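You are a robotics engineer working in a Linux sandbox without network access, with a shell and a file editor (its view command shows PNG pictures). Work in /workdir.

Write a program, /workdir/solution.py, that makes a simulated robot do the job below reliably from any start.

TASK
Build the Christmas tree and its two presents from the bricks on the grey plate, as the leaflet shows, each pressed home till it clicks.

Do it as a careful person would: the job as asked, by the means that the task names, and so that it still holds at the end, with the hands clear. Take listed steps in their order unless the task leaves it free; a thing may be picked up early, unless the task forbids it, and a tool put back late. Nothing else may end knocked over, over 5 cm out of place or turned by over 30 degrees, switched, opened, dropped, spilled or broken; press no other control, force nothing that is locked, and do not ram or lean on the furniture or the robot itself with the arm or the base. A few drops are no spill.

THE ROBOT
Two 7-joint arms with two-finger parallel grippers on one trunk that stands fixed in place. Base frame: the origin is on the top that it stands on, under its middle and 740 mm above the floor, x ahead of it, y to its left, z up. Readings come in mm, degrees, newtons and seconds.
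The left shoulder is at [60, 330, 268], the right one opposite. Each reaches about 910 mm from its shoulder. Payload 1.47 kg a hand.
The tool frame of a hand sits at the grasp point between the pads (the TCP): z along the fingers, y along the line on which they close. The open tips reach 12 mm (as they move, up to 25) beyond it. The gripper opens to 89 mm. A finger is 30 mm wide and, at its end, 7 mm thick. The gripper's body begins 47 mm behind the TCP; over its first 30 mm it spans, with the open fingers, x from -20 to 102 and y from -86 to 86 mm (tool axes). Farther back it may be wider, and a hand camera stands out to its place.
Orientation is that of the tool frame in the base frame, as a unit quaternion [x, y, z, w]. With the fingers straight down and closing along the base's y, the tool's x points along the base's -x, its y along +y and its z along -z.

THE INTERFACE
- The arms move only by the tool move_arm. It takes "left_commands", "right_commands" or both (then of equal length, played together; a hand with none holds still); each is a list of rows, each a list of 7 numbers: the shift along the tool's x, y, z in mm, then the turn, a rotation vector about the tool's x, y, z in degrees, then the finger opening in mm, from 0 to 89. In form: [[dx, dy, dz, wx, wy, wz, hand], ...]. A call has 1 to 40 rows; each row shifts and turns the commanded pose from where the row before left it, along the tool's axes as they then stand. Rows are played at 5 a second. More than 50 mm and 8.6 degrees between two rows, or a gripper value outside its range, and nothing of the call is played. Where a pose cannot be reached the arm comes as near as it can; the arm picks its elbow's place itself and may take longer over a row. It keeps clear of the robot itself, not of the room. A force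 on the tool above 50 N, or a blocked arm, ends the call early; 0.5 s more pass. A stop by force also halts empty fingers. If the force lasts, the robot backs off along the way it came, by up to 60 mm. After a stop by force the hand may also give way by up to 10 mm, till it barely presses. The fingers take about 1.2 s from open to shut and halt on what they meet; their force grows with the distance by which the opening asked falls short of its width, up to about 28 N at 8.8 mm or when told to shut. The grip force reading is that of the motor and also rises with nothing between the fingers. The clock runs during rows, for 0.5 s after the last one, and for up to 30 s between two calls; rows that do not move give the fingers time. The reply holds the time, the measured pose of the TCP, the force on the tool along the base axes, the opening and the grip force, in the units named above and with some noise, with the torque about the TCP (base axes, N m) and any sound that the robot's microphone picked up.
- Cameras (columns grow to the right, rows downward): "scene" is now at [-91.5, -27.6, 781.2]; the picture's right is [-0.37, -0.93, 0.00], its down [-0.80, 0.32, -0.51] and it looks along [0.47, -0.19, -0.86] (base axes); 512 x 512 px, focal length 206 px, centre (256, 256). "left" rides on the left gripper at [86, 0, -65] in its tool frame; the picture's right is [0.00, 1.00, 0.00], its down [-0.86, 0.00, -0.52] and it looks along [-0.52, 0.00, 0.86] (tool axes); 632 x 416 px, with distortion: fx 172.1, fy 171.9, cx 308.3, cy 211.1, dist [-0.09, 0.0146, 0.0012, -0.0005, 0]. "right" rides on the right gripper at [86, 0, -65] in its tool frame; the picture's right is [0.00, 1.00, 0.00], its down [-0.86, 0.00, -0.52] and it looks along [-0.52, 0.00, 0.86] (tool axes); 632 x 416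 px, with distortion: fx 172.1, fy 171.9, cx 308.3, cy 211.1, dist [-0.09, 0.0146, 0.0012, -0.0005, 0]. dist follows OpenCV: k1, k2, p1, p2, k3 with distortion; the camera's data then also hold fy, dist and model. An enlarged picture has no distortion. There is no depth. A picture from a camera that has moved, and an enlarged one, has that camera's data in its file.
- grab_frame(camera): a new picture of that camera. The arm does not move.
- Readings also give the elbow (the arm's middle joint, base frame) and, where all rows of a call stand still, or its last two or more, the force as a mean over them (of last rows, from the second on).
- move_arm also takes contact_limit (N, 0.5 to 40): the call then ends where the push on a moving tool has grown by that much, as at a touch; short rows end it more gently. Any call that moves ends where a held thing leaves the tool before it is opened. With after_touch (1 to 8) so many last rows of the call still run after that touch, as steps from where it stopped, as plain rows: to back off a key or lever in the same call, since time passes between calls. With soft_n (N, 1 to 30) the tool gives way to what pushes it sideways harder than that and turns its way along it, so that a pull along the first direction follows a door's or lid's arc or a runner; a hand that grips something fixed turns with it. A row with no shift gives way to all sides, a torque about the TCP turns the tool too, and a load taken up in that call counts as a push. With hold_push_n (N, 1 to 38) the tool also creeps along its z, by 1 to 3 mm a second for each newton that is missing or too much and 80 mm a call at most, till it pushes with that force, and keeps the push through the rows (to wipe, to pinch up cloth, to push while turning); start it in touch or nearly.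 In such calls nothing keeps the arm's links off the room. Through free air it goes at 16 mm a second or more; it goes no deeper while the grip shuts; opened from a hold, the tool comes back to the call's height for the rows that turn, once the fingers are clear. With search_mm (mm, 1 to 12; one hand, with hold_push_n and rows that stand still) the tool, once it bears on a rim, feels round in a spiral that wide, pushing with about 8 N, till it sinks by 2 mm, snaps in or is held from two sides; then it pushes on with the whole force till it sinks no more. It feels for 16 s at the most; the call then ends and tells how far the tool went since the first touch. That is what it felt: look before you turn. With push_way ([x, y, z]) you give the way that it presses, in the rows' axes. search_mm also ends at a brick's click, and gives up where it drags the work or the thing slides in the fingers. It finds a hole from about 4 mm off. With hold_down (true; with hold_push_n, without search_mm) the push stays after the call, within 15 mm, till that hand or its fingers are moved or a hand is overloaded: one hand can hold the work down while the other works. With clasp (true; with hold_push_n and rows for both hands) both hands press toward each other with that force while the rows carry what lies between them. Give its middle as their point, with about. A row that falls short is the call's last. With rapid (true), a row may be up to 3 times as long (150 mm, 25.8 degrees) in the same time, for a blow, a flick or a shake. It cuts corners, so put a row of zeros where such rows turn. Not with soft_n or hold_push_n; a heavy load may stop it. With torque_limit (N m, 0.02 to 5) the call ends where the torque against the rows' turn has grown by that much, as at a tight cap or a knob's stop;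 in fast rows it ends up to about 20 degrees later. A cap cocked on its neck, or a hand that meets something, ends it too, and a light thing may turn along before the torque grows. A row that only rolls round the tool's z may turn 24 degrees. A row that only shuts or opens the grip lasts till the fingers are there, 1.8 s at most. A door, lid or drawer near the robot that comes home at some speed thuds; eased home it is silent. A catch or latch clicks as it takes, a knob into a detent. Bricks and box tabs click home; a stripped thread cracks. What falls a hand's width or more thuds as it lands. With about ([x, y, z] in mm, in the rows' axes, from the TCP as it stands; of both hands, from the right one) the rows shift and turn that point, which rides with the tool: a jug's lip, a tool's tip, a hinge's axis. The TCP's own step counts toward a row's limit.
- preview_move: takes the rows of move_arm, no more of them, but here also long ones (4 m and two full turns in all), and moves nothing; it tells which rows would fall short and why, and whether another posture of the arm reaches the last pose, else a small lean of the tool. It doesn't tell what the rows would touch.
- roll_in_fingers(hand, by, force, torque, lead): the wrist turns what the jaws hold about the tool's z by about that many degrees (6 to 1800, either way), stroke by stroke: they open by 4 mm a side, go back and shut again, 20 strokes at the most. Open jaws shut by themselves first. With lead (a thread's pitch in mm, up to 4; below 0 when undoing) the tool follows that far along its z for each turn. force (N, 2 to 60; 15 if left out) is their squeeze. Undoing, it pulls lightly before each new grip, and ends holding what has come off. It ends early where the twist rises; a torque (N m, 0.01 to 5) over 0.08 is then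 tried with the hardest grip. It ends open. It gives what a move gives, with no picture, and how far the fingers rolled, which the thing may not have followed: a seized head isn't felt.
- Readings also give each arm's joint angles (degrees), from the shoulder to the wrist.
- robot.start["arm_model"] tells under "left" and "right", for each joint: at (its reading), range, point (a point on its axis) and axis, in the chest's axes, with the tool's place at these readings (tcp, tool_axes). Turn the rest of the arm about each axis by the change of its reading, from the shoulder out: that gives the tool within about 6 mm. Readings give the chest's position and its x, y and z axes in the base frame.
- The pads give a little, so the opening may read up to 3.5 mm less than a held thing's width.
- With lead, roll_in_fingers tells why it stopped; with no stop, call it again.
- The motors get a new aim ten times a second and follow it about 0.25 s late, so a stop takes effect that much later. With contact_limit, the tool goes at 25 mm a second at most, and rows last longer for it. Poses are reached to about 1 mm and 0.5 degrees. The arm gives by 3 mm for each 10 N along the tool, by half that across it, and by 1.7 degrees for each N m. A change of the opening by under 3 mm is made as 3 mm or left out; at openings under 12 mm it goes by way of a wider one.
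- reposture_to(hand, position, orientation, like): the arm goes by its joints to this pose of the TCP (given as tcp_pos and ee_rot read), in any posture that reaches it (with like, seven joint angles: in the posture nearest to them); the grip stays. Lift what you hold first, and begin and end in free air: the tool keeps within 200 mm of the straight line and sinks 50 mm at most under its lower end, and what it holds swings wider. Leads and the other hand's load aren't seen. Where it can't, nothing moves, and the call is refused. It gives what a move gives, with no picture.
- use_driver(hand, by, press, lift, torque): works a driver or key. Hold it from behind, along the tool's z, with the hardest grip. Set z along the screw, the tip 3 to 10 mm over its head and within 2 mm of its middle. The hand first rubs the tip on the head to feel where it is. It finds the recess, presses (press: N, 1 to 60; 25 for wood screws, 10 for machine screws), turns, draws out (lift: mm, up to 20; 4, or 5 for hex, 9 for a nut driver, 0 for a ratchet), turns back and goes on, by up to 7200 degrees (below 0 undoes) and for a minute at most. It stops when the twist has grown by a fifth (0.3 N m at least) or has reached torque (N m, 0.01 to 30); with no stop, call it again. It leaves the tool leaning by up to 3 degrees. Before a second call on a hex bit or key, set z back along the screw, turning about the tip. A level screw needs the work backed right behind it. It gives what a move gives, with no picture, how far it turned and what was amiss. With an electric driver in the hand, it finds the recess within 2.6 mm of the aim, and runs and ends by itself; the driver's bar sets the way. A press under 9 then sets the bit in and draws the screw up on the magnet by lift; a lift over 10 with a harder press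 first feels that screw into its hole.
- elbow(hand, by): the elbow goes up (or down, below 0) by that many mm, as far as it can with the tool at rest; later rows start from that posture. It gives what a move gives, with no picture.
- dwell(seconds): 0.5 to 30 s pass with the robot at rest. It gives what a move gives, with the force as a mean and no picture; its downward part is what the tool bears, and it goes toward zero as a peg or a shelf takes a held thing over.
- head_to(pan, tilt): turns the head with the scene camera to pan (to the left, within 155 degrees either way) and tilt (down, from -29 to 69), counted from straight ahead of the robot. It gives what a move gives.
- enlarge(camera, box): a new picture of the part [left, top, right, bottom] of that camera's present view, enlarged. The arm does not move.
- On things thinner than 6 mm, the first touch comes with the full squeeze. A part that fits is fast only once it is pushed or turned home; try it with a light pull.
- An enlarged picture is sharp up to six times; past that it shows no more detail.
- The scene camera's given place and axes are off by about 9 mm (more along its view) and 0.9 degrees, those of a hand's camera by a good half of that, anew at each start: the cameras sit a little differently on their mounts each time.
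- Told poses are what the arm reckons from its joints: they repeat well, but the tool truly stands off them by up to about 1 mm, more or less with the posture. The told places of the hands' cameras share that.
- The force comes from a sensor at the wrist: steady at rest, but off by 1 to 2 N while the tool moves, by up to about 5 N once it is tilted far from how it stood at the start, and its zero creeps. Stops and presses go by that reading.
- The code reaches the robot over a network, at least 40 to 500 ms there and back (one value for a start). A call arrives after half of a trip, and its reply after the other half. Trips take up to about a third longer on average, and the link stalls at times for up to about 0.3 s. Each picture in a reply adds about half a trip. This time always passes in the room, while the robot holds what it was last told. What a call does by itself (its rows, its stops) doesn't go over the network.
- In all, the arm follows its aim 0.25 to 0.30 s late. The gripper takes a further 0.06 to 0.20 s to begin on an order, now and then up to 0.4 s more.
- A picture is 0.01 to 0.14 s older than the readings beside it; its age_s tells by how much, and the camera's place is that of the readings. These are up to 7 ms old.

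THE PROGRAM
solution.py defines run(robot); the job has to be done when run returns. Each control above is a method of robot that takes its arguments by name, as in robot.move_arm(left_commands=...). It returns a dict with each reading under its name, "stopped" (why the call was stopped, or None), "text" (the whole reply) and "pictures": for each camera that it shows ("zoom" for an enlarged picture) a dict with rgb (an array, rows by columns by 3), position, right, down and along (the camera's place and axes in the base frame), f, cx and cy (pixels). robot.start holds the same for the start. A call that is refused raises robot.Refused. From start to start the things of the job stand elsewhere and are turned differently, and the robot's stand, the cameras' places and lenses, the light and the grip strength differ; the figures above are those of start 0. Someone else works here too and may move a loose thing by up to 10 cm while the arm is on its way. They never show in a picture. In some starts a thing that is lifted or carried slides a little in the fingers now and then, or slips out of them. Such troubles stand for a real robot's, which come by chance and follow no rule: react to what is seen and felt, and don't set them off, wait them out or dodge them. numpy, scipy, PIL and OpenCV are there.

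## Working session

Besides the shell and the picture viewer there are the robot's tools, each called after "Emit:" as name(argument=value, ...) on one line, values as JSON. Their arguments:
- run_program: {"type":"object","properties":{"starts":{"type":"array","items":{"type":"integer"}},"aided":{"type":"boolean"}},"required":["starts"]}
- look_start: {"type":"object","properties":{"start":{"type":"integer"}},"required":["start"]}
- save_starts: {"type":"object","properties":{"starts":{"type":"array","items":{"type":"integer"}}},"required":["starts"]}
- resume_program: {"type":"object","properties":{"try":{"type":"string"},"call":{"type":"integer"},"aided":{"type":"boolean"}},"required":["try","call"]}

Start 0 reads:
t: 0.0
left_tcp_pos: [389.3, -38.7, 319.6]
left_ee_rot: [-0.001, 1.0, 0.0, -0.002]
left_ft_force: [0.0, 0.0, 0.0]
left_moment: [0.0, 0.0, 0.0]
left_finger_gap: 88.7
left_gripper_force: 0.0
left_joint angles: [43.2, 3.0, 5.1, 98.3, -0.2, 78.8, -131.6]
left_elbow: [106.1, 279.9, 558.1]
right_tcp_pos: [378.8, -411.7, 288.4]
right_ee_rot: [0.0, 1.0, 0.0, 0.0]
right_ft_force: [0.0, 0.0, 0.0]
right_moment: [0.0, 0.0, 0.0]
right_finger_gap: 88.7
right_gripper_force: 0.1
right_joint angles: [-47.8, -33.4, 26.3, 133.9, 14.5, 77.1, 151.3]
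right_elbow: [-5.1, -223.9, 539.0]
chest position: [0.2, -0.0, 268.0]
chest axes: [[1.0, 0.0, 0.0], [0.0, 1.0, 0.0], [0.0, 0.0, 1.0]]
head pan, tilt: [-21.9, 59.4]
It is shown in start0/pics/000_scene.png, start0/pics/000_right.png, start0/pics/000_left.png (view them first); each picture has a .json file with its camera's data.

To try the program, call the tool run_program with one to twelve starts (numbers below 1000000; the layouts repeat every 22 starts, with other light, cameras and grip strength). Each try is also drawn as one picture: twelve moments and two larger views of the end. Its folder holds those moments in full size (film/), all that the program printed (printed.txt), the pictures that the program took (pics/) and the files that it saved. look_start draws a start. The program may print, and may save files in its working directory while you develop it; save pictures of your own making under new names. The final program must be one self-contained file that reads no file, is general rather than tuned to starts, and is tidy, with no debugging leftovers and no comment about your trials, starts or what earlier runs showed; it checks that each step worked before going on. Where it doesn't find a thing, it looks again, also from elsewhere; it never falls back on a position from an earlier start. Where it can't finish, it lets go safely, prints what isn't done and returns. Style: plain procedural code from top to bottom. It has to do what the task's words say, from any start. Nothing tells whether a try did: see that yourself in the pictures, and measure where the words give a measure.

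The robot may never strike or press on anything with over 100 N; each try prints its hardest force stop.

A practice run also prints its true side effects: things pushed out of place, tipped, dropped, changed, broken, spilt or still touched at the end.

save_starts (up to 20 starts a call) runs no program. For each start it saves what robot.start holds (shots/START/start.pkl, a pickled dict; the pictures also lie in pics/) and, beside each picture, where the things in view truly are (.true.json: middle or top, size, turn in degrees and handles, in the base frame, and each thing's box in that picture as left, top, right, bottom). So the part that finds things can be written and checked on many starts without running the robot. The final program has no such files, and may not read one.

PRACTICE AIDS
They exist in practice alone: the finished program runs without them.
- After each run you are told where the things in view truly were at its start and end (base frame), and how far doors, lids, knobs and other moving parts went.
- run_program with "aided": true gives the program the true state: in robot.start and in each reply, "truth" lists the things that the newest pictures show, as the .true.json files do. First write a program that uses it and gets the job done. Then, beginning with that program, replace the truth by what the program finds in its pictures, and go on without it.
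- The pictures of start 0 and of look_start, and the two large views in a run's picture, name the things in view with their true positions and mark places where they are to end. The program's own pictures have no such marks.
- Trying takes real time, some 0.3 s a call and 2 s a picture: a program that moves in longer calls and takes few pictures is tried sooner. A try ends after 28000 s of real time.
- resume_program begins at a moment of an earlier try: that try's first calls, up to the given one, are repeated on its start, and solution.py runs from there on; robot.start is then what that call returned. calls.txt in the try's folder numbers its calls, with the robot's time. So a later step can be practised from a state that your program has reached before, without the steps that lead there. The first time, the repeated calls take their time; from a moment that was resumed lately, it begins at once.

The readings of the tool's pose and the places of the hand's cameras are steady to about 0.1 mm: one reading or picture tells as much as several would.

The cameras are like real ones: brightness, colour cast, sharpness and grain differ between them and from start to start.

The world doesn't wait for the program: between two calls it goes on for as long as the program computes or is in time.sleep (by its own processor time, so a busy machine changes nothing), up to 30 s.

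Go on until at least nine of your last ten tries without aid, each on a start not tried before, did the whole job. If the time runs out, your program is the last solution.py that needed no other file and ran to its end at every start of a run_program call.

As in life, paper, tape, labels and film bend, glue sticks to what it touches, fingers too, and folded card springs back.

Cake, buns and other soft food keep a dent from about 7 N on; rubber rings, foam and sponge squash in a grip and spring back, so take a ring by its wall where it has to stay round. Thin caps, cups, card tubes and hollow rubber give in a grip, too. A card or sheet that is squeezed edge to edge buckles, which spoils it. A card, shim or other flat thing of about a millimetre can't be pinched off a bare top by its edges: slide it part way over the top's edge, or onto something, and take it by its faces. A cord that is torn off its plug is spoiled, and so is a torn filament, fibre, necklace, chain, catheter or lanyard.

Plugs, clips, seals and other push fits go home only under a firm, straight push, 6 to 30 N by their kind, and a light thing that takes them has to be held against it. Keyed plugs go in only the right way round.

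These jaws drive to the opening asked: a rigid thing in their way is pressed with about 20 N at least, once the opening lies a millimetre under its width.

```bash
cd /workdir; ls -laR . | head -50; cat start0/pics/*.json; nproc; python3 -c "import cv2, numpy, scipy; print(cv2.__version__, numpy.__version__, scipy.__version__)"
```

```text
.:
total 16
drwxr-xr-x  4 agent agent 4096 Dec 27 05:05 .
drwxr-xr-x 22 root  root  4096 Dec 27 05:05 ..
drwxr-xr-x  2 agent agent 4096 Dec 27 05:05 pics
drwxr-xr-x  3 agent agent 4096 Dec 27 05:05 start0

./pics:
total 8
drwxr-xr-x 2 agent agent 4096 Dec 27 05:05 .
drwxr-xr-x 4 agent agent 4096 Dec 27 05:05 ..

./start0:
total 12
drwxr-xr-x 3 agent agent 4096 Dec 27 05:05 .
drwxr-xr-x 4 agent agent 4096 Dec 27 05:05 ..
drwxr-xr-x 2 agent agent 4096 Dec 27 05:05 pics

./start0/pics:
total 1108
drwxr-xr-x 2 agent agent   4096 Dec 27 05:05 .
drwxr-xr-x 3 agent agent   4096 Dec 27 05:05 ..
-rw-r--r-- 1 agent agent    269 Jan  1  1970 000_left.json
-rw-r--r-- 1 agent agent 341186 Jan  1  1970 000_left.png
-rw-r--r-- 1 agent agent    269 Jan  1  1970 000_right.json
-rw-r--r-- 1 agent agent 385965 Jan  1  1970 000_right.png
-rw-r--r-- 1 agent agent    195 Jan  1  1970 000_scene.json
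-rw-r--r-- 1 agent agent 380597 Jan  1  1970 000_scene.png
{"position": [302.5, -38.3, 384.5], "right": [-0.0025, 1.0, 0.0008], "down": [0.8574, 0.0017, 0.5147], "along": [0.5147, 0.0019, -0.8574], "f": 172.1, "cx": 308.3, "cy": 211.1, "fy": 171.9, "dist": [-0.09, 0.0146, 0.0012, -0.0005, 0], "model": "radial", "age_s": 0.032}{"position": [292.4, -411.9, 352.3], "right": [-0.0011, 1.0, 0.0005], "down": [0.8561, 0.0007, 0.5169], "along": [0.5169, 0.001, -0.8561], "f": 172.1, "cx": 308.3, "cy": 211.1, "fy": 171.9, "dist": [-0.09, 0.0146, 0.0012, -0.0005, 0], "model": "radial", "age_s": 0.038}{"position": [-91.5, -27.6, 781.2], "right": [-0.3731, -0.9278, 0.0], "down": [-0.7989, 0.3212, -0.5085], "along": [0.4718, -0.1897, -0.861], "f": 206.5, "cx": 256.0, "cy": 256.0, "age_s": 0.023}2
4.12.0 2.3.5 1.16.1
```

View /workdir/start0/pics/000_scene.png

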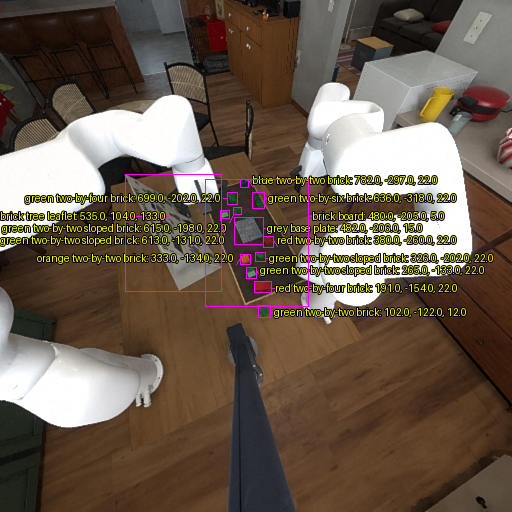

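View /workdir/start0/pics/000_right.png

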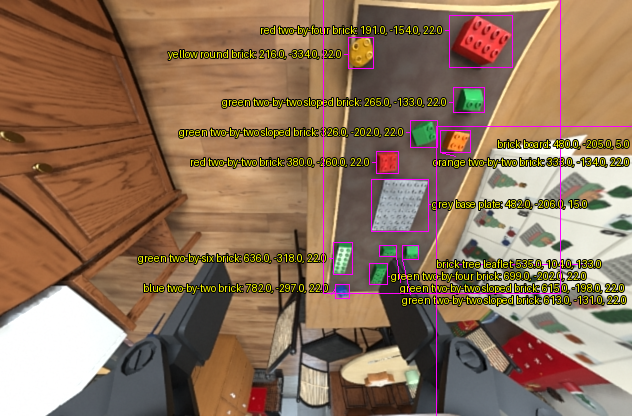

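View /workdir/start0/pics/000_left.png

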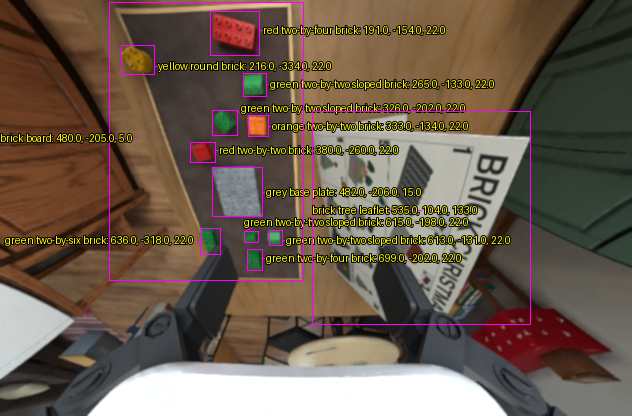

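Emit:
save_starts(starts=[0,1,2,3,4,5,6,7,8,9,10,11,12,13,14,15,16,17,18,19])

```text
shots/0: start.pkl, pics/000_scene.true.json, pics/000_right.true.json, pics/000_left.true.json
shots/1: start.pkl, pics/000_scene.true.json, pics/000_right.true.json, pics/000_left.true.json
shots/2: start.pkl, pics/000_scene.true.json, pics/000_right.true.json, pics/000_left.true.json
shots/3: start.pkl, pics/000_scene.true.json, pics/000_right.true.json, pics/000_left.true.json
shots/4: start.pkl, pics/000_scene.true.json, pics/000_right.true.json, pics/000_left.true.json
shots/5: start.pkl, pics/000_scene.true.json, pics/000_right.true.json, pics/000_left.true.json
shots/6: start.pkl, pics/000_scene.true.json, pics/000_right.true.json, pics/000_left.true.json
shots/7: start.pkl, pics/000_scene.true.json, pics/000_right.true.json, pics/000_left.true.json
shots/8: start.pkl, pics/000_scene.true.json, pics/000_right.true.json, pics/000_left.true.json
shots/9: start.pkl, pics/000_scene.true.json, pics/000_right.true.json, pics/000_left.true.json
shots/10: start.pkl, pics/000_scene.true.json, pics/000_right.true.json, pics/000_left.true.json
shots/11: start.pkl, pics/000_scene.true.json, pics/000_right.true.json, pics/000_left.true.json
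shots/12: start.pkl, pics/000_scene.true.json, pics/000_right.true.json, pics/000_left.true.json
shots/13: start.pkl, pics/000_scene.true.json, pics/000_right.true.json, pics/000_left.true.json
shots/14: start.pkl, pics/000_scene.true.json, pics/000_right.true.json, pics/000_left.true.json
shots/15: start.pkl, pics/000_scene.true.json, pics/000_right.true.json, pics/000_left.true.json
shots/16: start.pkl, pics/000_scene.true.json, pics/000_right.true.json, pics/000_left.true.json
shots/17: start.pkl, pics/000_scene.true.json, pics/000_right.true.json, pics/000_left.true.json
shots/18: start.pkl, pics/000_scene.true.json, pics/000_right.true.json, pics/000_left.true.json
shots/19: start.pkl, pics/000_scene.true.json, pics/000_right.true.json, pics/000_left.true.json
```

Emit:
save_starts(starts=[20,21])

```text
shots/20: start.pkl, pics/000_scene.true.json, pics/000_right.true.json, pics/000_left.true.json
shots/21: start.pkl, pics/000_scene.true.json, pics/000_right.true.json, pics/000_left.true.json
```

```bash
cd /workdir; ls -R shots/0; cat shots/0/pics/000_scene.true.json; echo; python3 -c "
import pickle
s=pickle.load(open('shots/0/start.pkl','rb'))
for k,v in s.items():
    if k=='pictures':
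        for c,p in v.items(): print(c,{a:(b if a!='rgb' else b.shape) for a,b in p.items()})
    else: print(k,':',v)
"
```

```text
shots/0:
pics
start.pkl

shots/0/pics:
000_left.json
000_left.png
000_left.true.json
000_right.json
000_right.png
000_right.true.json
000_scene.json
000_scene.png
000_scene.true.json
{"time_s": 0.0, "things": [{"name": "grey base plate", "centre": [482.0, -206.0, 15.0], "size": [128.0, 96.0, 11.0], "yaw": 0.0, "tilt": 0, "foot_top_z": [10.0, 21.0], "box": [234, 217, 263, 244]}, {"name": "red two-by-four brick", "centre": [191.0, -154.0, 22.0], "size": [64.0, 32.0, 23.0], "yaw": 75.0, "tilt": 0, "foot_top_z": [10.0, 33.0], "box": [254, 281, 271, 292]}, {"name": "green two-by-six brick", "centre": [636.0, -318.0, 22.0], "size": [96.0, 32.0, 23.0], "yaw": -4.0, "tilt": 0, "foot_top_z": [10.0, 33.0], "box": [252, 192, 264, 208]}, {"name": "orange two-by-two brick", "centre": [333.0, -134.0, 22.0], "size": [32.0, 32.0, 23.0], "yaw": 176.0, "tilt": 0, "foot_top_z": [10.0, 33.0], "box": [240, 254, 250, 264]}, {"name": "green two-by-two sloped brick", "centre": [326.0, -202.0, 22.0], "size": [32.0, 32.0, 23.0], "yaw": -54.0, "tilt": 0, "foot_top_z": [10.0, 33.0], "box": [255, 252, 265, 261]}, {"name": "green two-by-two sloped brick", "centre": [265.0, -133.0, 22.0], "size": [32.0, 32.0, 23.0], "yaw": -178.0, "tilt": 0, "foot_top_z": [10.0, 33.0], "box": [246, 267, 256, 278]}, {"name": "green two-by-four brick", "centre": [699.0, -202.0, 22.0], "size": [64.0, 32.0, 23.0], "yaw": -2.0, "tilt": 0, "foot_top_z": [10.0, 33.0], "box": [227, 192, 237, 204]}, {"name": "green two-by-two sloped brick", "centre": [615.0, -198.0, 22.0], "size": [32.0, 32.0, 23.0], "yaw": -3.0, "tilt": 0, "foot_top_z": [10.0, 33.0], "box": [233, 207, 241, 214]}, {"name": "green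 two-by-two sloped brick", "centre": [613.0, -131.0, 22.0], "size": [32.0, 32.0, 23.0], "yaw": -178.0, "tilt": 0, "foot_top_z": [10.0, 33.0], "box": [220, 210, 229, 218]}, {"name": "green two-by-two brick", "centre": [102.0, -122.0, 12.0], "size": [32.0, 32.0, 23.0], "yaw": -70.0, "tilt": 0, "foot_top_z": [0.0, 23.0], "box": [258, 305, 270, 317]}, {"name": "yellow round brick", "centre": [216.0, -334.0, 22.0], "size": [32.0, 32.0, 23.0], "yaw": -159.0, "tilt": 0, "foot_top_z": [10.0, 33.0]}, {"name": "blue two-by-two brick", "centre": [782.0, -297.0, 22.0], "size": [32.0, 32.0, 23.0], "yaw": 117.0, "tilt": 0, "foot_top_z": [10.0, 33.0], "box": [240, 179, 248, 187]}, {"name": "red two-by-two brick", "centre": [380.0, -260.0, 22.0], "size": [32.0, 32.0, 23.0], "yaw": 101.0, "tilt": 0, "foot_top_z": [10.0, 33.0], "box": [263, 236, 273, 247]}, {"name": "brick tree leaflet", "centre": [535.0, 104.0, 133.0], "size": [420.0, 193.0, 265.0], "yaw": 11.0, "tilt": 0, "foot_top_z": [0.0, 265.0], "box": [125, 174, 221, 291]}, {"name": "brick board", "centre": [480.0, -205.0, 5.0], "size": [660.0, 285.0, 10.0], "yaw": 0.0, "tilt": 0, "foot_top_z": [0.0, 10.0], "box": [205, 179, 308, 306]}]}
stopped : None
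text : t: 0.0
left_tcp_pos: [389.3, -38.7, 319.6]
left_ee_rot: [-0.001, 1.0, 0.0, -0.002]
left_ft_force: [0.0, 0.0, 0.0]
left_moment: [0.0, 0.0, 0.0]
left_finger_gap: 88.7
left_gripper_force: 0.0
left_joint angles: [43.2, 3.0, 5.1, 98.3, -0.2, 78.8, -131.6]
left_elbow: [106.1, 279.9, 558.1]
right_tcp_pos: [378.8, -411.7, 288.4]
right_ee_rot: [0.0, 1.0, 0.0, 0.0]
right_ft_force: [0.0, 0.0, 0.0]
right_moment: [0.0, 0.0, 0.0]
right_finger_gap: 88.7
right_gripper_force: 0.1
right_joint angles: [-47.8, -33.4, 26.3, 133.9, 14.5, 77.1, 151.3]
right_elbow: [-5.1, -223.9, 539.0]
chest position: [0.2, -0.0, 268.0]
chest axes: [[1.0, 0.0, 0.0], [0.0, 1.0, 0.0], [0.0, 0.0, 1.0]]
head pan, tilt: [-21.9, 59.4]
t : 0.0
left_tcp_pos : [389.3, -38.7, 319.6]
left_ee_rot : [-0.001, 1.0, 0.0, -0.002]
left_ft_force : [0.0, 0.0, 0.0]
left_moment : [0.0, 0.0, 0.0]
left_finger_gap : 88.7
left_gripper_force : 0.0
left_joint angles : [43.2, 3.0, 5.1, 98.3, -0.2, 78.8, -131.6]
left_elbow : [106.1, 279.9, 558.1]
right_tcp_pos : [378.8, -411.7, 288.4]
right_ee_rot : [0.0, 1.0, 0.0, 0.0]
right_ft_force : [0.0, 0.0, 0.0]
right_moment : [0.0, 0.0, 0.0]
right_finger_gap : 88.7
right_gripper_force : 0.1
right_joint angles : [-47.8, -33.4, 26.3, 133.9, 14.5, 77.1, 151.3]
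right_elbow : [-5.1, -223.9, 539.0]
chest position : [0.2, -0.0, 268.0]
chest axes : [[1.0, 0.0, 0.0], [0.0, 1.0, 0.0], [0.0, 0.0, 1.0]]
head pan, tilt : [-21.9, 59.4]
scene {'position': array([-91.5, -27.6, 781.2]), 'right': array([-0.3731, -0.9278,  0.    ]), 'down': array([-0.7989,  0.3212, -0.5085]), 'along': array([ 0.4718, -0.1897, -0.861 ]), 'f': 206.5, 'cx': 256.0, 'cy': 256.0, 'age_s': 0.023, 'rgb': (512, 512, 3)}
right {'position': array([ 292.4, -411.9,  352.3]), 'right': array([-1.1e-03,  1.0e+00,  5.0e-04]), 'down': array([8.561e-01, 7.000e-04, 5.169e-01]), 'along': array([ 0.5169,  0.001 , -0.8561]), 'f': 172.1, 'cx': 308.3, 'cy': 211.1, 'fy': 171.9, 'dist': array([-0.09  ,  0.0146,  0.0012, -0.0005,  0.    ]), 'model': 'radial', 'age_s': 0.038, 'rgb': (416, 632, 3)}
left {'position': array([302.5, -38.3, 384.5]), 'right': array([-2.5e-03,  1.0e+00,  8.0e-04]), 'down': array([0.8574, 0.0017, 0.5147]), 'along': array([ 0.5147,  0.0019, -0.8574]), 'f': 172.1, 'cx': 308.3, 'cy': 211.1, 'fy': 171.9, 'dist': array([-0.09  ,  0.0146,  0.0012, -0.0005,  0.    ]), 'model': 'radial', 'age_s': 0.032, 'rgb': (416, 632, 3)}
arm_model : {'left': {'at': [43.23, 3.02, 5.1, 98.31, -0.16, 78.82, -131.57], 'range': [[-175.0, 175.0], [-116.0, 118.0], [-175.0, 175.0], [-3.0, 181.0], [-175.0, 175.0], [-95.0, 178.0], [-175.0, 175.0]], 'point': [[60.0, 330.0, 0.0], [60.0, 330.0, 0.0], [71.3, 319.4, 292.6], [106.1, 280.2, 289.9], [339.6, 18.1, 298.6], [339.6, 18.1, 298.6], [389.8, -38.7, 201.4]], 'axis': [[0.0, 0.0, -1.0], [0.6849, 0.7286, 0.0], [-0.0384, 0.0361, -0.9986], [0.7469, 0.6649, -0.0047], [-0.6513, 0.733, 0.1964], [0.7473, 0.6645, -0.0019], [0.0031, -0.0006, 1.0]], 'slides': [False, False, False, False, False, False, False], 'tcp': [389.3, -38.6, 51.6], 'tool_axes': [[-1.0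, -0.0013, 0.0031], [-0.0013, 1.0, 0.0006], [-0.0031, 0.0006, -1.0]]}, 'right': {'at': [-47.78, -33.36, 26.28, 133.86, 14.48, 77.13, 151.33], 'range': [[-175.0, 175.0], [-116.0, 118.0], [-175.0, 175.0], [-3.0, 181.0], [-175.0, 175.0], [-95.0, 178.0], [-175.0, 175.0]], 'point': [[60.0, -330.0, 0.0], [60.0, -330.0, 0.0], [-48.3, -210.7, 244.8], [-4.6, -224.2, 270.6], [312.3, -375.3, 267.3], [312.3, -375.3, 267.3], [378.9, -411.8, 170.3]], 'axis': [[0.0, 0.0, 1.0], [0.7405, 0.672, 0.0], [-0.3696, 0.4072, 0.8352], [0.4155, 0.8764, -0.2435], [0.8553, -0.4675, -0.2232], [0.4797, 0.8775, 0.0002], [-0.0003, 0.0004, -1.0]], 'slides': [False, False, False, False, False, False, False], 'tcp': [378.9, -411.7, 20.5], 'tool_axes': [[-1.0, 0.0, 0.0003], [0.0, 1.0, 0.0004], [-0.0003, 0.0004, -1.0]]}}
```

```bash
cd /workdir; python3 -c "
import json,pickle
for s in range(22):
    th={}
    for c in ['scene','left','right']:
        d=json.load(open(f'shots/{s}/pics/000_{c}.true.json'))
        for t in d['things']: th[(t['name'],tuple(t['centre']))]=t
    st=pickle.load(open(f'shots/{s}/start.pkl','rb'))
    print('==',s, st['left_tcp_pos'], st['right_tcp_pos'], st['chest position'], st['head pan, tilt'], st['pictures']['scene']['position'])
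    if s<6:
      for k,t in sorted(th.items()): print('  ',t['name'],t['centre'],t['size'],t['yaw'],t['tilt'])
    else:
      for k,t in sorted(th.items()):
        if 'board' in k[0] or 'leaf' in k[0] or 'plate' in k[0]: print('  ',t['name'],t['centre'],t['size'],t['yaw'],t['tilt'])
      print('  ',[k[0].replace(' brick','').replace('two-by-','2x') for k in sorted(th) if k[0].endswith('brick')])
"
```

```text
== 0 [389.3, -38.7, 319.6] [378.8, -411.7, 288.4] [0.2, -0.0, 268.0] [-21.9, 59.4] [-91.5 -27.6 781.2]
   blue two-by-two brick [782.0, -297.0, 22.0] [32.0, 32.0, 23.0] 117.0 0
   brick board [480.0, -205.0, 5.0] [660.0, 285.0, 10.0] 0.0 0
   brick tree leaflet [535.0, 104.0, 133.0] [420.0, 193.0, 265.0] 11.0 0
   green two-by-four brick [699.0, -202.0, 22.0] [64.0, 32.0, 23.0] -2.0 0
   green two-by-six brick [636.0, -318.0, 22.0] [96.0, 32.0, 23.0] -4.0 0
   green two-by-two brick [102.0, -122.0, 12.0] [32.0, 32.0, 23.0] -70.0 0
   green two-by-two sloped brick [265.0, -133.0, 22.0] [32.0, 32.0, 23.0] -178.0 0
   green two-by-two sloped brick [326.0, -202.0, 22.0] [32.0, 32.0, 23.0] -54.0 0
   green two-by-two sloped brick [613.0, -131.0, 22.0] [32.0, 32.0, 23.0] -178.0 0
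   green two-by-two sloped brick [615.0, -198.0, 22.0] [32.0, 32.0, 23.0] -3.0 0
   grey base plate [482.0, -206.0, 15.0] [128.0, 96.0, 11.0] 0.0 0
   orange two-by-two brick [333.0, -134.0, 22.0] [32.0, 32.0, 23.0] 176.0 0
   red two-by-four brick [191.0, -154.0, 22.0] [64.0, 32.0, 23.0] 75.0 0
   red two-by-two brick [380.0, -260.0, 22.0] [32.0, 32.0, 23.0] 101.0 0
   yellow round brick [216.0, -334.0, 22.0] [32.0, 32.0, 23.0] -159.0 0
== 1 [458.5, -62.0, 225.0] [396.9, -534.0, 355.0] [0.0, -0.0, 268.3] [-22.2, 56.8] [-88.6 -29.2 784.6]
   blue two-by-two brick [781.0, -215.0, 22.0] [32.0, 32.0, 23.0] 71.0 0
   brick board [482.0, -208.0, 5.0] [660.0, 285.0, 10.0] 1.0 0
   brick tree leaflet [447.0, 104.0, 133.0] [420.0, 193.0, 265.0] 2.0 0
   green two-by-four brick [701.0, -202.0, 22.0] [64.0, 32.0, 23.0] -2.0 0
   green two-by-six brick [691.0, -370.0, 18.0] [96.0, 32.0, 23.0] -21.0 11
   green two-by-two brick [187.0, -303.0, 22.0] [32.0, 32.0, 23.0] 160.0 0
   green two-by-two sloped brick [289.0, -154.0, 22.0] [32.0, 32.0, 23.0] 59.0 0
   green two-by-two sloped brick [316.0, -225.0, 22.0] [32.0, 32.0, 23.0] -128.0 0
   green two-by-two sloped brick [613.0, -132.0, 22.0] [32.0, 32.0, 23.0] -177.0 0
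   green two-by-two sloped brick [617.0, -199.0, 22.0] [32.0, 32.0, 23.0] -2.0 0
   grey base plate [483.0, -209.0, 15.0] [128.0, 96.0, 11.0] 0.0 0
   orange two-by-two brick [332.0, -92.0, 22.0] [32.0, 32.0, 23.0] 146.0 0
   red two-by-four brick [214.0, -209.0, 22.0] [64.0, 32.0, 23.0] 1.0 0
   red two-by-two brick [267.0, -278.0, 22.0] [32.0, 32.0, 23.0] -177.0 0
   yellow round brick [137.0, -237.0, 17.0] [32.0, 32.0, 23.0] -127.0 23
== 2 [447.9, 482.5, 284.6] [461.2, 34.5, 257.5] [0.1, 0.1, 268.1] [25.6, 54.4] [-87.7  34.6 788. ]
   blue two-by-two brick [238.0, 373.0, 12.0] [32.0, 32.0, 23.0] -148.0 0
   brick board [520.0, 205.0, 5.0] [660.0, 285.0, 10.0] -180.0 0
   brick tree leaflet [593.0, -122.0, 133.0] [420.0, 193.0, 265.0] 173.0 0
   green two-by-four brick [379.0, 353.0, 21.0] [64.0, 32.0, 23.0] 124.0 15
   green two-by-six brick [214.0, 168.0, 22.0] [96.0, 32.0, 23.0] 113.0 0
   green two-by-two brick [881.0, 265.0, 12.0] [32.0, 32.0, 23.0] -74.0 0
   green two-by-two sloped brick [385.0, 198.0, 22.0] [32.0, 32.0, 23.0] 177.0 0
   green two-by-two sloped brick [387.0, 131.0, 22.0] [32.0, 32.0, 23.0] 2.0 0
   green two-by-two sloped brick [722.0, 270.0, 22.0] [32.0, 32.0, 23.0] 174.0 0
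   green two-by-two sloped brick [735.0, 133.0, 22.0] [32.0, 32.0, 23.0] 2.0 0
   grey base plate [601.0, 309.0, 15.0] [128.0, 96.0, 11.0] 24.0 0
   orange two-by-two brick [667.0, 134.0, 22.0] [32.0, 32.0, 23.0] -4.0 0
   red two-by-four brick [768.0, 218.0, 22.0] [64.0, 32.0, 23.0] -5.0 0
   red two-by-two brick [590.0, 194.0, 22.0] [32.0, 32.0, 23.0] 81.0 0
   yellow round brick [882.0, 101.0, 12.0] [32.0, 32.0, 23.0] -52.0 0
== 3 [444.7, 127.8, 246.8] [436.9, -151.3, 267.5] [-0.0, 0.1, 268.0] [6.7, 43.7] [-69.1  10.7 804.1]
   blue two-by-two brick [523.0, 385.0, 22.0] [32.0, 32.0, 23.0] 52.0 0
   brick board [511.0, 83.0, 5.0] [660.0, 285.0, 10.0] 92.0 0
   brick tree leaflet [199.0, -5.0, 133.0] [420.0, 193.0, 265.0] 80.0 0
   green two-by-four brick [664.0, 236.0, 19.0] [64.0, 32.0, 23.0] -163.0 12
   green two-by-six brick [570.0, 255.0, 22.0] [96.0, 32.0, 23.0] 93.0 0
   green two-by-two brick [457.0, -227.0, 22.0] [32.0, 32.0, 23.0] -163.0 0
   green two-by-two sloped brick [432.0, 213.0, 22.0] [32.0, 32.0, 23.0] -86.0 0
   green two-by-two sloped brick [447.0, -135.0, 22.0] [32.0, 32.0, 23.0] -85.0 0
   green two-by-two sloped brick [498.0, 218.0, 22.0] [32.0, 32.0, 23.0] 90.0 0
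   green two-by-two sloped brick [522.0, -34.0, 22.0] [32.0, 32.0, 23.0] 70.0 0
   grey base plate [511.0, 85.0, 15.0] [128.0, 96.0, 11.0] 92.0 0
   orange two-by-two brick [508.0, -160.0, 22.0] [32.0, 32.0, 23.0] 25.0 0
   red two-by-four brick [463.0, -293.0, 12.0] [64.0, 32.0, 23.0] -160.0 0
   red two-by-two brick [594.0, -103.0, 22.0] [32.0, 32.0, 23.0] 42.0 0
   yellow round brick [533.0, -296.0, 12.0] [32.0, 32.0, 23.0] -55.0 0
== 4 [462.6, -17.3, 276.7] [371.2, -545.5, 355.0] [0.0, 0.1, 267.9] [-23.9, 57.1] [-89.7 -31.  784.2]
   blue two-by-two brick [765.0, -365.0, 17.0] [32.0, 32.0, 23.0] 35.0 16
   brick board [480.0, -205.0, 5.0] [660.0, 285.0, 10.0] 0.0 0
   brick tree leaflet [458.0, 112.0, 133.0] [420.0, 193.0, 265.0] 14.0 0
   green two-by-four brick [645.0, -342.0, 22.0] [64.0, 32.0, 23.0] 49.0 0
   green two-by-six brick [649.0, -271.0, 22.0] [96.0, 32.0, 23.0] 1.0 0
   green two-by-two brick [196.0, -298.0, 22.0] [32.0, 32.0, 23.0] -180.0 0
   green two-by-two sloped brick [252.0, -242.0, 22.0] [32.0, 32.0, 23.0] -13.0 0
   green two-by-two sloped brick [256.0, -322.0, 22.0] [32.0, 32.0, 23.0] -9.0 0
   green two-by-two sloped brick [613.0, -131.0, 22.0] [32.0, 32.0, 23.0] -178.0 0
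   green two-by-two sloped brick [615.0, -198.0, 22.0] [32.0, 32.0, 23.0] -3.0 0
   grey base plate [482.0, -206.0, 15.0] [128.0, 96.0, 11.0] 0.0 0
   orange two-by-two brick [329.0, -106.0, 22.0] [32.0, 32.0, 23.0] -122.0 0
   red two-by-four brick [106.0, -229.0, 12.0] [64.0, 32.0, 23.0] 171.0 0
   red two-by-two brick [321.0, -277.0, 22.0] [32.0, 32.0, 23.0] 86.0 0
   yellow round brick [127.0, -177.0, 12.0] [32.0, 32.0, 23.0] -84.0 0
== 5 [390.7, 30.1, 325.3] [305.3, -401.1, 265.5] [0.0, -0.1, 267.9] [-24.5, 58.8] [-92.1 -31.  782. ]
   blue two-by-two brick [670.0, -296.0, 22.0] [32.0, 32.0, 23.0] -71.0 0
   brick board [480.0, -205.0, 5.0] [660.0, 285.0, 10.0] 0.0 0
   brick tree leaflet [472.0, 98.0, 133.0] [420.0, 193.0, 265.0] -11.0 0
   green two-by-four brick [699.0, -202.0, 22.0] [64.0, 32.0, 23.0] -2.0 0
   green two-by-six brick [692.0, -364.0, 18.0] [96.0, 32.0, 23.0] 169.0 15
   green two-by-two brick [130.0, -64.0, 12.0] [32.0, 32.0, 23.0] -87.0 0
   green two-by-two sloped brick [243.0, -124.0, 22.0] [32.0, 32.0, 23.0] -29.0 0
   green two-by-two sloped brick [383.0, -276.0, 22.0] [32.0, 32.0, 23.0] -157.0 0
   green two-by-two sloped brick [613.0, -131.0, 22.0] [32.0, 32.0, 23.0] -178.0 0
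   green two-by-two sloped brick [615.0, -198.0, 22.0] [32.0, 32.0, 23.0] -3.0 0
   grey base plate [482.0, -206.0, 15.0] [128.0, 96.0, 11.0] 0.0 0
   orange two-by-two brick [306.0, -134.0, 22.0] [32.0, 32.0, 23.0] 178.0 0
   red two-by-four brick [209.0, -309.0, 22.0] [64.0, 32.0, 23.0] -96.0 0
   red two-by-two brick [280.0, -252.0, 22.0] [32.0, 32.0, 23.0] 63.0 0
   yellow round brick [112.0, -167.0, 12.0] [32.0, 32.0, 23.0] 88.0 0
== 6 [373.4, 406.8, 315.3] [462.0, -27.1, 252.3] [-0.2, 0.2, 267.9] [19.2, 52.6] [-82.3  27.1 790.6]
   brick board [520.0, 205.0, 5.0] [660.0, 285.0, 10.0] 180.0 0
   brick tree leaflet [634.0, -103.0, 133.0] [420.0, 193.0, 265.0] -180.0 0
   grey base plate [518.0, 206.0, 15.0] [128.0, 96.0, 11.0] 180.0 0
   ['blue 2xtwo', 'green 2xfour', 'green 2xsix', 'green 2xtwo', 'green 2xtwo sloped', 'green 2xtwo sloped', 'green 2xtwo sloped', 'green 2xtwo sloped', 'orange 2xtwo', 'red 2xfour', 'red 2xtwo', 'yellow round']
== 7 [390.0, -38.1, 302.5] [428.0, -476.7, 315.0] [0.1, 0.1, 268.0] [-24.3, 56.8] [-89.7 -31.8 784.7]
   brick board [480.0, -205.0, 5.0] [660.0, 285.0, 10.0] 0.0 0
   brick tree leaflet [379.0, 119.0, 133.0] [420.0, 193.0, 265.0] -8.0 0
   grey base plate [482.0, -206.0, 15.0] [128.0, 96.0, 11.0] 0.0 0
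   ['blue 2xtwo', 'green 2xfour', 'green 2xsix', 'green 2xtwo', 'green 2xtwo sloped', 'green 2xtwo sloped', 'green 2xtwo sloped', 'green 2xtwo sloped', 'orange 2xtwo', 'red 2xfour', 'red 2xtwo', 'yellow round']
== 8 [338.9, 314.2, 341.4] [462.3, 12.9, 311.7] [-0.1, 0.1, 268.1] [27.9, 51.6] [-86.2  39.  792. ]
   brick board [518.0, 203.0, 5.0] [660.0, 285.0, 10.0] 180.0 0
   brick tree leaflet [483.0, -103.0, 133.0] [420.0, 193.0, 265.0] -179.0 0
   grey base plate [516.0, 204.0, 15.0] [128.0, 96.0, 11.0] 180.0 0
   ['blue 2xtwo', 'green 2xfour', 'green 2xsix', 'green 2xtwo', 'green 2xtwo sloped', 'green 2xtwo sloped', 'green 2xtwo sloped', 'green 2xtwo sloped', 'orange 2xtwo', 'red 2xfour', 'red 2xtwo', 'yellow round']
== 9 [462.0, -27.7, 342.6] [440.4, -465.8, 253.8] [0.1, 0.0, 267.8] [-22.0, 57.5] [-89.3 -28.6 783.7]
   brick board [480.0, -205.0, 5.0] [660.0, 285.0, 10.0] 0.0 0
   brick tree leaflet [381.0, 100.0, 133.0] [420.0, 193.0, 265.0] 7.0 0
   grey base plate [418.0, -310.0, 15.0] [128.0, 96.0, 11.0] -60.0 0
   ['blue 2xtwo', 'green 2xfour', 'green 2xsix', 'green 2xtwo', 'green 2xtwo sloped', 'green 2xtwo sloped', 'green 2xtwo sloped', 'green 2xtwo sloped', 'orange 2xtwo', 'red 2xfour', 'red 2xtwo', 'yellow round']
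== 10 [462.3, 23.5, 313.5] [447.4, -379.9, 283.0] [-0.1, 0.1, 268.0] [-28.6, 54.0] [-89.2 -38.6 788.5]
   brick board [480.0, -205.0, 5.0] [660.0, 285.0, 10.0] 0.0 0
   brick tree leaflet [504.0, 112.0, 133.0] [420.0, 193.0, 265.0] 2.0 0
   grey base plate [482.0, -206.0, 15.0] [128.0, 96.0, 11.0] 0.0 0
   ['blue 2xtwo', 'green 2xfour', 'green 2xsix', 'green 2xtwo', 'green 2xtwo sloped', 'green 2xtwo sloped', 'green 2xtwo sloped', 'green 2xtwo sloped', 'orange 2xtwo', 'red 2xfour', 'red 2xtwo', 'yellow round']
== 11 [390.1, -35.1, 319.3] [428.2, -493.3, 331.4] [-0.0, 0.0, 268.1] [-28.5, 58.5] [-94.1 -35.7 782.4]
   brick board [480.0, -205.0, 5.0] [660.0, 285.0, 10.0] 0.0 0
   brick tree leaflet [514.0, 122.0, 133.0] [420.0, 193.0, 265.0] 2.0 0
   grey base plate [482.0, -206.0, 15.0] [128.0, 96.0, 11.0] 0.0 0
   ['blue 2xtwo', 'green 2xfour', 'green 2xsix', 'green 2xtwo', 'green 2xtwo sloped', 'green 2xtwo sloped', 'green 2xtwo sloped', 'green 2xtwo sloped', 'orange 2xtwo', 'red 2xfour', 'red 2xtwo', 'yellow round']
== 12 [462.8, -4.7, 328.5] [418.4, -496.1, 280.2] [0.0, -0.0, 268.0] [-7.6, 52.9] [-78.7 -10.8 790.1]
   brick board [505.0, -120.0, 5.0] [660.0, 285.0, 10.0] 90.0 0
   brick tree leaflet [196.0, -23.0, 133.0] [420.0, 193.0, 265.0] 92.0 0
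   grey base plate [435.0, -219.0, 15.0] [128.0, 96.0, 11.0] 174.0 0
   ['blue 2xtwo', 'green 2xfour', 'green 2xsix', 'green 2xtwo', 'green 2xtwo sloped', 'green 2xtwo sloped', 'green 2xtwo sloped', 'green 2xtwo sloped', 'orange 2xtwo', 'red 2xfour', 'red 2xtwo', 'yellow round']
== 13 [356.3, 295.2, 320.7] [457.7, -68.0, 261.3] [-0.1, -0.1, 268.1] [16.4, 51.3] [-79.7  23.6 792.4]
   brick board [511.0, 201.0, 5.0] [660.0, 285.0, 10.0] -176.0 0
   brick tree leaflet [487.0, -105.0, 133.0] [420.0, 193.0, 265.0] 180.0 0
   grey base plate [587.0, 123.0, 15.0] [128.0, 96.0, 11.0] -95.0 0
   ['blue 2xtwo', 'green 2xfour', 'green 2xsix', 'green 2xtwo', 'green 2xtwo sloped', 'green 2xtwo sloped', 'green 2xtwo sloped', 'green 2xtwo sloped', 'orange 2xtwo', 'red 2xfour', 'red 2xtwo', 'yellow round']
== 14 [420.8, 192.4, 260.1] [431.6, -166.8, 272.3] [0.1, -0.0, 267.9] [9.2, 44.3] [-70.2  14.5 803.1]
   brick board [505.0, 80.0, 5.0] [660.0, 285.0, 10.0] 90.0 0
   brick tree leaflet [182.0, -13.0, 133.0] [420.0, 193.0, 265.0] 91.0 0
   grey base plate [506.0, 82.0, 15.0] [128.0, 96.0, 11.0] 90.0 0
   ['blue 2xtwo', 'green 2xfour', 'green 2xsix', 'green 2xtwo', 'green 2xtwo sloped', 'green 2xtwo sloped', 'green 2xtwo sloped', 'green 2xtwo sloped', 'orange 2xtwo', 'red 2xfour', 'red 2xtwo', 'yellow round']
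== 15 [437.7, 435.0, 288.6] [462.0, -27.0, 321.1] [0.0, 0.2, 267.7] [19.3, 50.6] [-80.2  27.9 793.5]
   brick board [520.0, 205.0, 5.0] [660.0, 285.0, 10.0] -180.0 0
   brick tree leaflet [558.0, -104.0, 133.0] [420.0, 193.0, 265.0] -171.0 0
   grey base plate [518.0, 206.0, 15.0] [128.0, 96.0, 11.0] 180.0 0
   ['blue 2xtwo', 'green 2xfour', 'green 2xsix', 'green 2xtwo', 'green 2xtwo sloped', 'green 2xtwo sloped', 'green 2xtwo sloped', 'green 2xtwo sloped', 'orange 2xtwo', 'red 2xfour', 'red 2xtwo', 'yellow round']
== 16 [408.8, 216.7, 322.8] [435.0, -156.3, 284.4] [0.0, -0.1, 268.1] [6.9, 51.8] [-77.4  10.  791.7]
   brick board [505.0, 80.0, 5.0] [660.0, 285.0, 10.0] 90.0 0
   brick tree leaflet [194.0, -17.0, 133.0] [420.0, 193.0, 265.0] 99.0 0
   grey base plate [506.0, 82.0, 15.0] [128.0, 96.0, 11.0] 90.0 0
   ['blue 2xtwo', 'green 2xfour', 'green 2xsix', 'green 2xtwo', 'green 2xtwo sloped', 'green 2xtwo sloped', 'green 2xtwo sloped', 'green 2xtwo sloped', 'orange 2xtwo', 'red 2xfour', 'red 2xtwo', 'yellow round']
== 17 [505.0, 6.7, 257.5] [418.9, -511.6, 249.3] [-0.0, -0.1, 268.0] [-23.5, 58.0] [-90.6 -30.1 783.1]
   brick board [480.0, -205.0, 5.0] [660.0, 285.0, 10.0] 0.0 0
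   brick tree leaflet [578.0, 121.0, 133.0] [420.0, 193.0, 265.0] -7.0 0
   grey base plate [482.0, -206.0, 15.0] [128.0, 96.0, 11.0] 0.0 0
   ['blue 2xtwo', 'green 2xfour', 'green 2xsix', 'green 2xtwo', 'green 2xtwo sloped', 'green 2xtwo sloped', 'green 2xtwo sloped', 'green 2xtwo sloped', 'orange 2xtwo', 'red 2xfour', 'red 2xtwo', 'yellow round']
== 18 [461.8, -27.8, 352.8] [357.0, -460.7, 266.7] [0.1, 0.0, 268.0] [-33.2, 53.6] [-92.1 -44.4 789.1]
   brick board [480.0, -205.0, 5.0] [660.0, 285.0, 10.0] 0.0 0
   brick tree leaflet [538.0, 107.0, 133.0] [420.0, 193.0, 265.0] 7.0 0
   grey base plate [482.0, -206.0, 15.0] [128.0, 96.0, 11.0] 0.0 0
   ['blue 2xtwo', 'green 2xfour', 'green 2xsix', 'green 2xtwo', 'green 2xtwo sloped', 'green 2xtwo sloped', 'green 2xtwo sloped', 'green 2xtwo sloped', 'orange 2xtwo', 'red 2xfour', 'red 2xtwo', 'yellow round']
== 19 [370.3, 128.0, 305.0] [428.2, -176.5, 272.3] [-0.1, -0.2, 268.1] [0.1, 44.8] [-6.940e+01  2.000e-01  8.024e+02]
   brick board [505.0, 80.0, 5.0] [660.0, 285.0, 10.0] 90.0 0
   brick tree leaflet [198.0, 16.0, 133.0] [420.0, 193.0, 265.0] 82.0 0
   grey base plate [506.0, 82.0, 15.0] [128.0, 96.0, 11.0] 90.0 0
   ['blue 2xtwo', 'green 2xfour', 'green 2xsix', 'green 2xtwo', 'green 2xtwo sloped', 'green 2xtwo sloped', 'green 2xtwo sloped', 'green 2xtwo sloped', 'orange 2xtwo', 'red 2xfour', 'red 2xtwo', 'yellow round']
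== 20 [393.5, 337.8, 297.5] [460.1, -49.3, 349.1] [0.0, 0.0, 268.0] [14.9, 54.5] [-82.7  20.6 787.8]
   brick board [520.0, 205.0, 5.0] [660.0, 285.0, 10.0] -180.0 0
   brick tree leaflet [490.0, -105.0, 133.0] [420.0, 193.0, 265.0] -175.0 0
   grey base plate [518.0, 206.0, 15.0] [128.0, 96.0, 11.0] 180.0 0
   ['blue 2xtwo', 'green 2xfour', 'green 2xsix', 'green 2xtwo', 'green 2xtwo sloped', 'green 2xtwo sloped', 'green 2xtwo sloped', 'green 2xtwo sloped', 'orange 2xtwo', 'red 2xfour', 'red 2xtwo', 'yellow round']
== 21 [458.5, -61.5, 224.6] [418.9, -448.6, 306.0] [0.0, -0.1, 268.0] [-21.5, 58.8] [-90.5 -27.4 782.1]
   brick board [480.0, -205.0, 5.0] [660.0, 285.0, 10.0] 0.0 0
   brick tree leaflet [414.0, 115.0, 133.0] [420.0, 193.0, 265.0] 2.0 0
   grey base plate [482.0, -206.0, 15.0] [128.0, 96.0, 11.0] 0.0 0
   ['blue 2xtwo', 'green 2xfour', 'green 2xsix', 'green 2xtwo', 'green 2xtwo sloped', 'green 2xtwo sloped', 'green 2xtwo sloped', 'green 2xtwo sloped', 'orange 2xtwo', 'red 2xfour', 'red 2xtwo', 'yellow round']
```

```bash
cd /workdir; mkdir -p tmp; python3 -c "
from PIL import Image
import numpy as np
for g in range(2):
    W=Image.new('RGB',(512*4,512*3))
    for i in range(12):
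        s=g*12+i
        if s>21: break
        W.paste(Image.open(f'shots/{s}/pics/000_scene.png'),((i%4)*512,(i//4)*512))
    W.save(f'tmp/scenes{g}.png')
"
```

```text
(no output)
```

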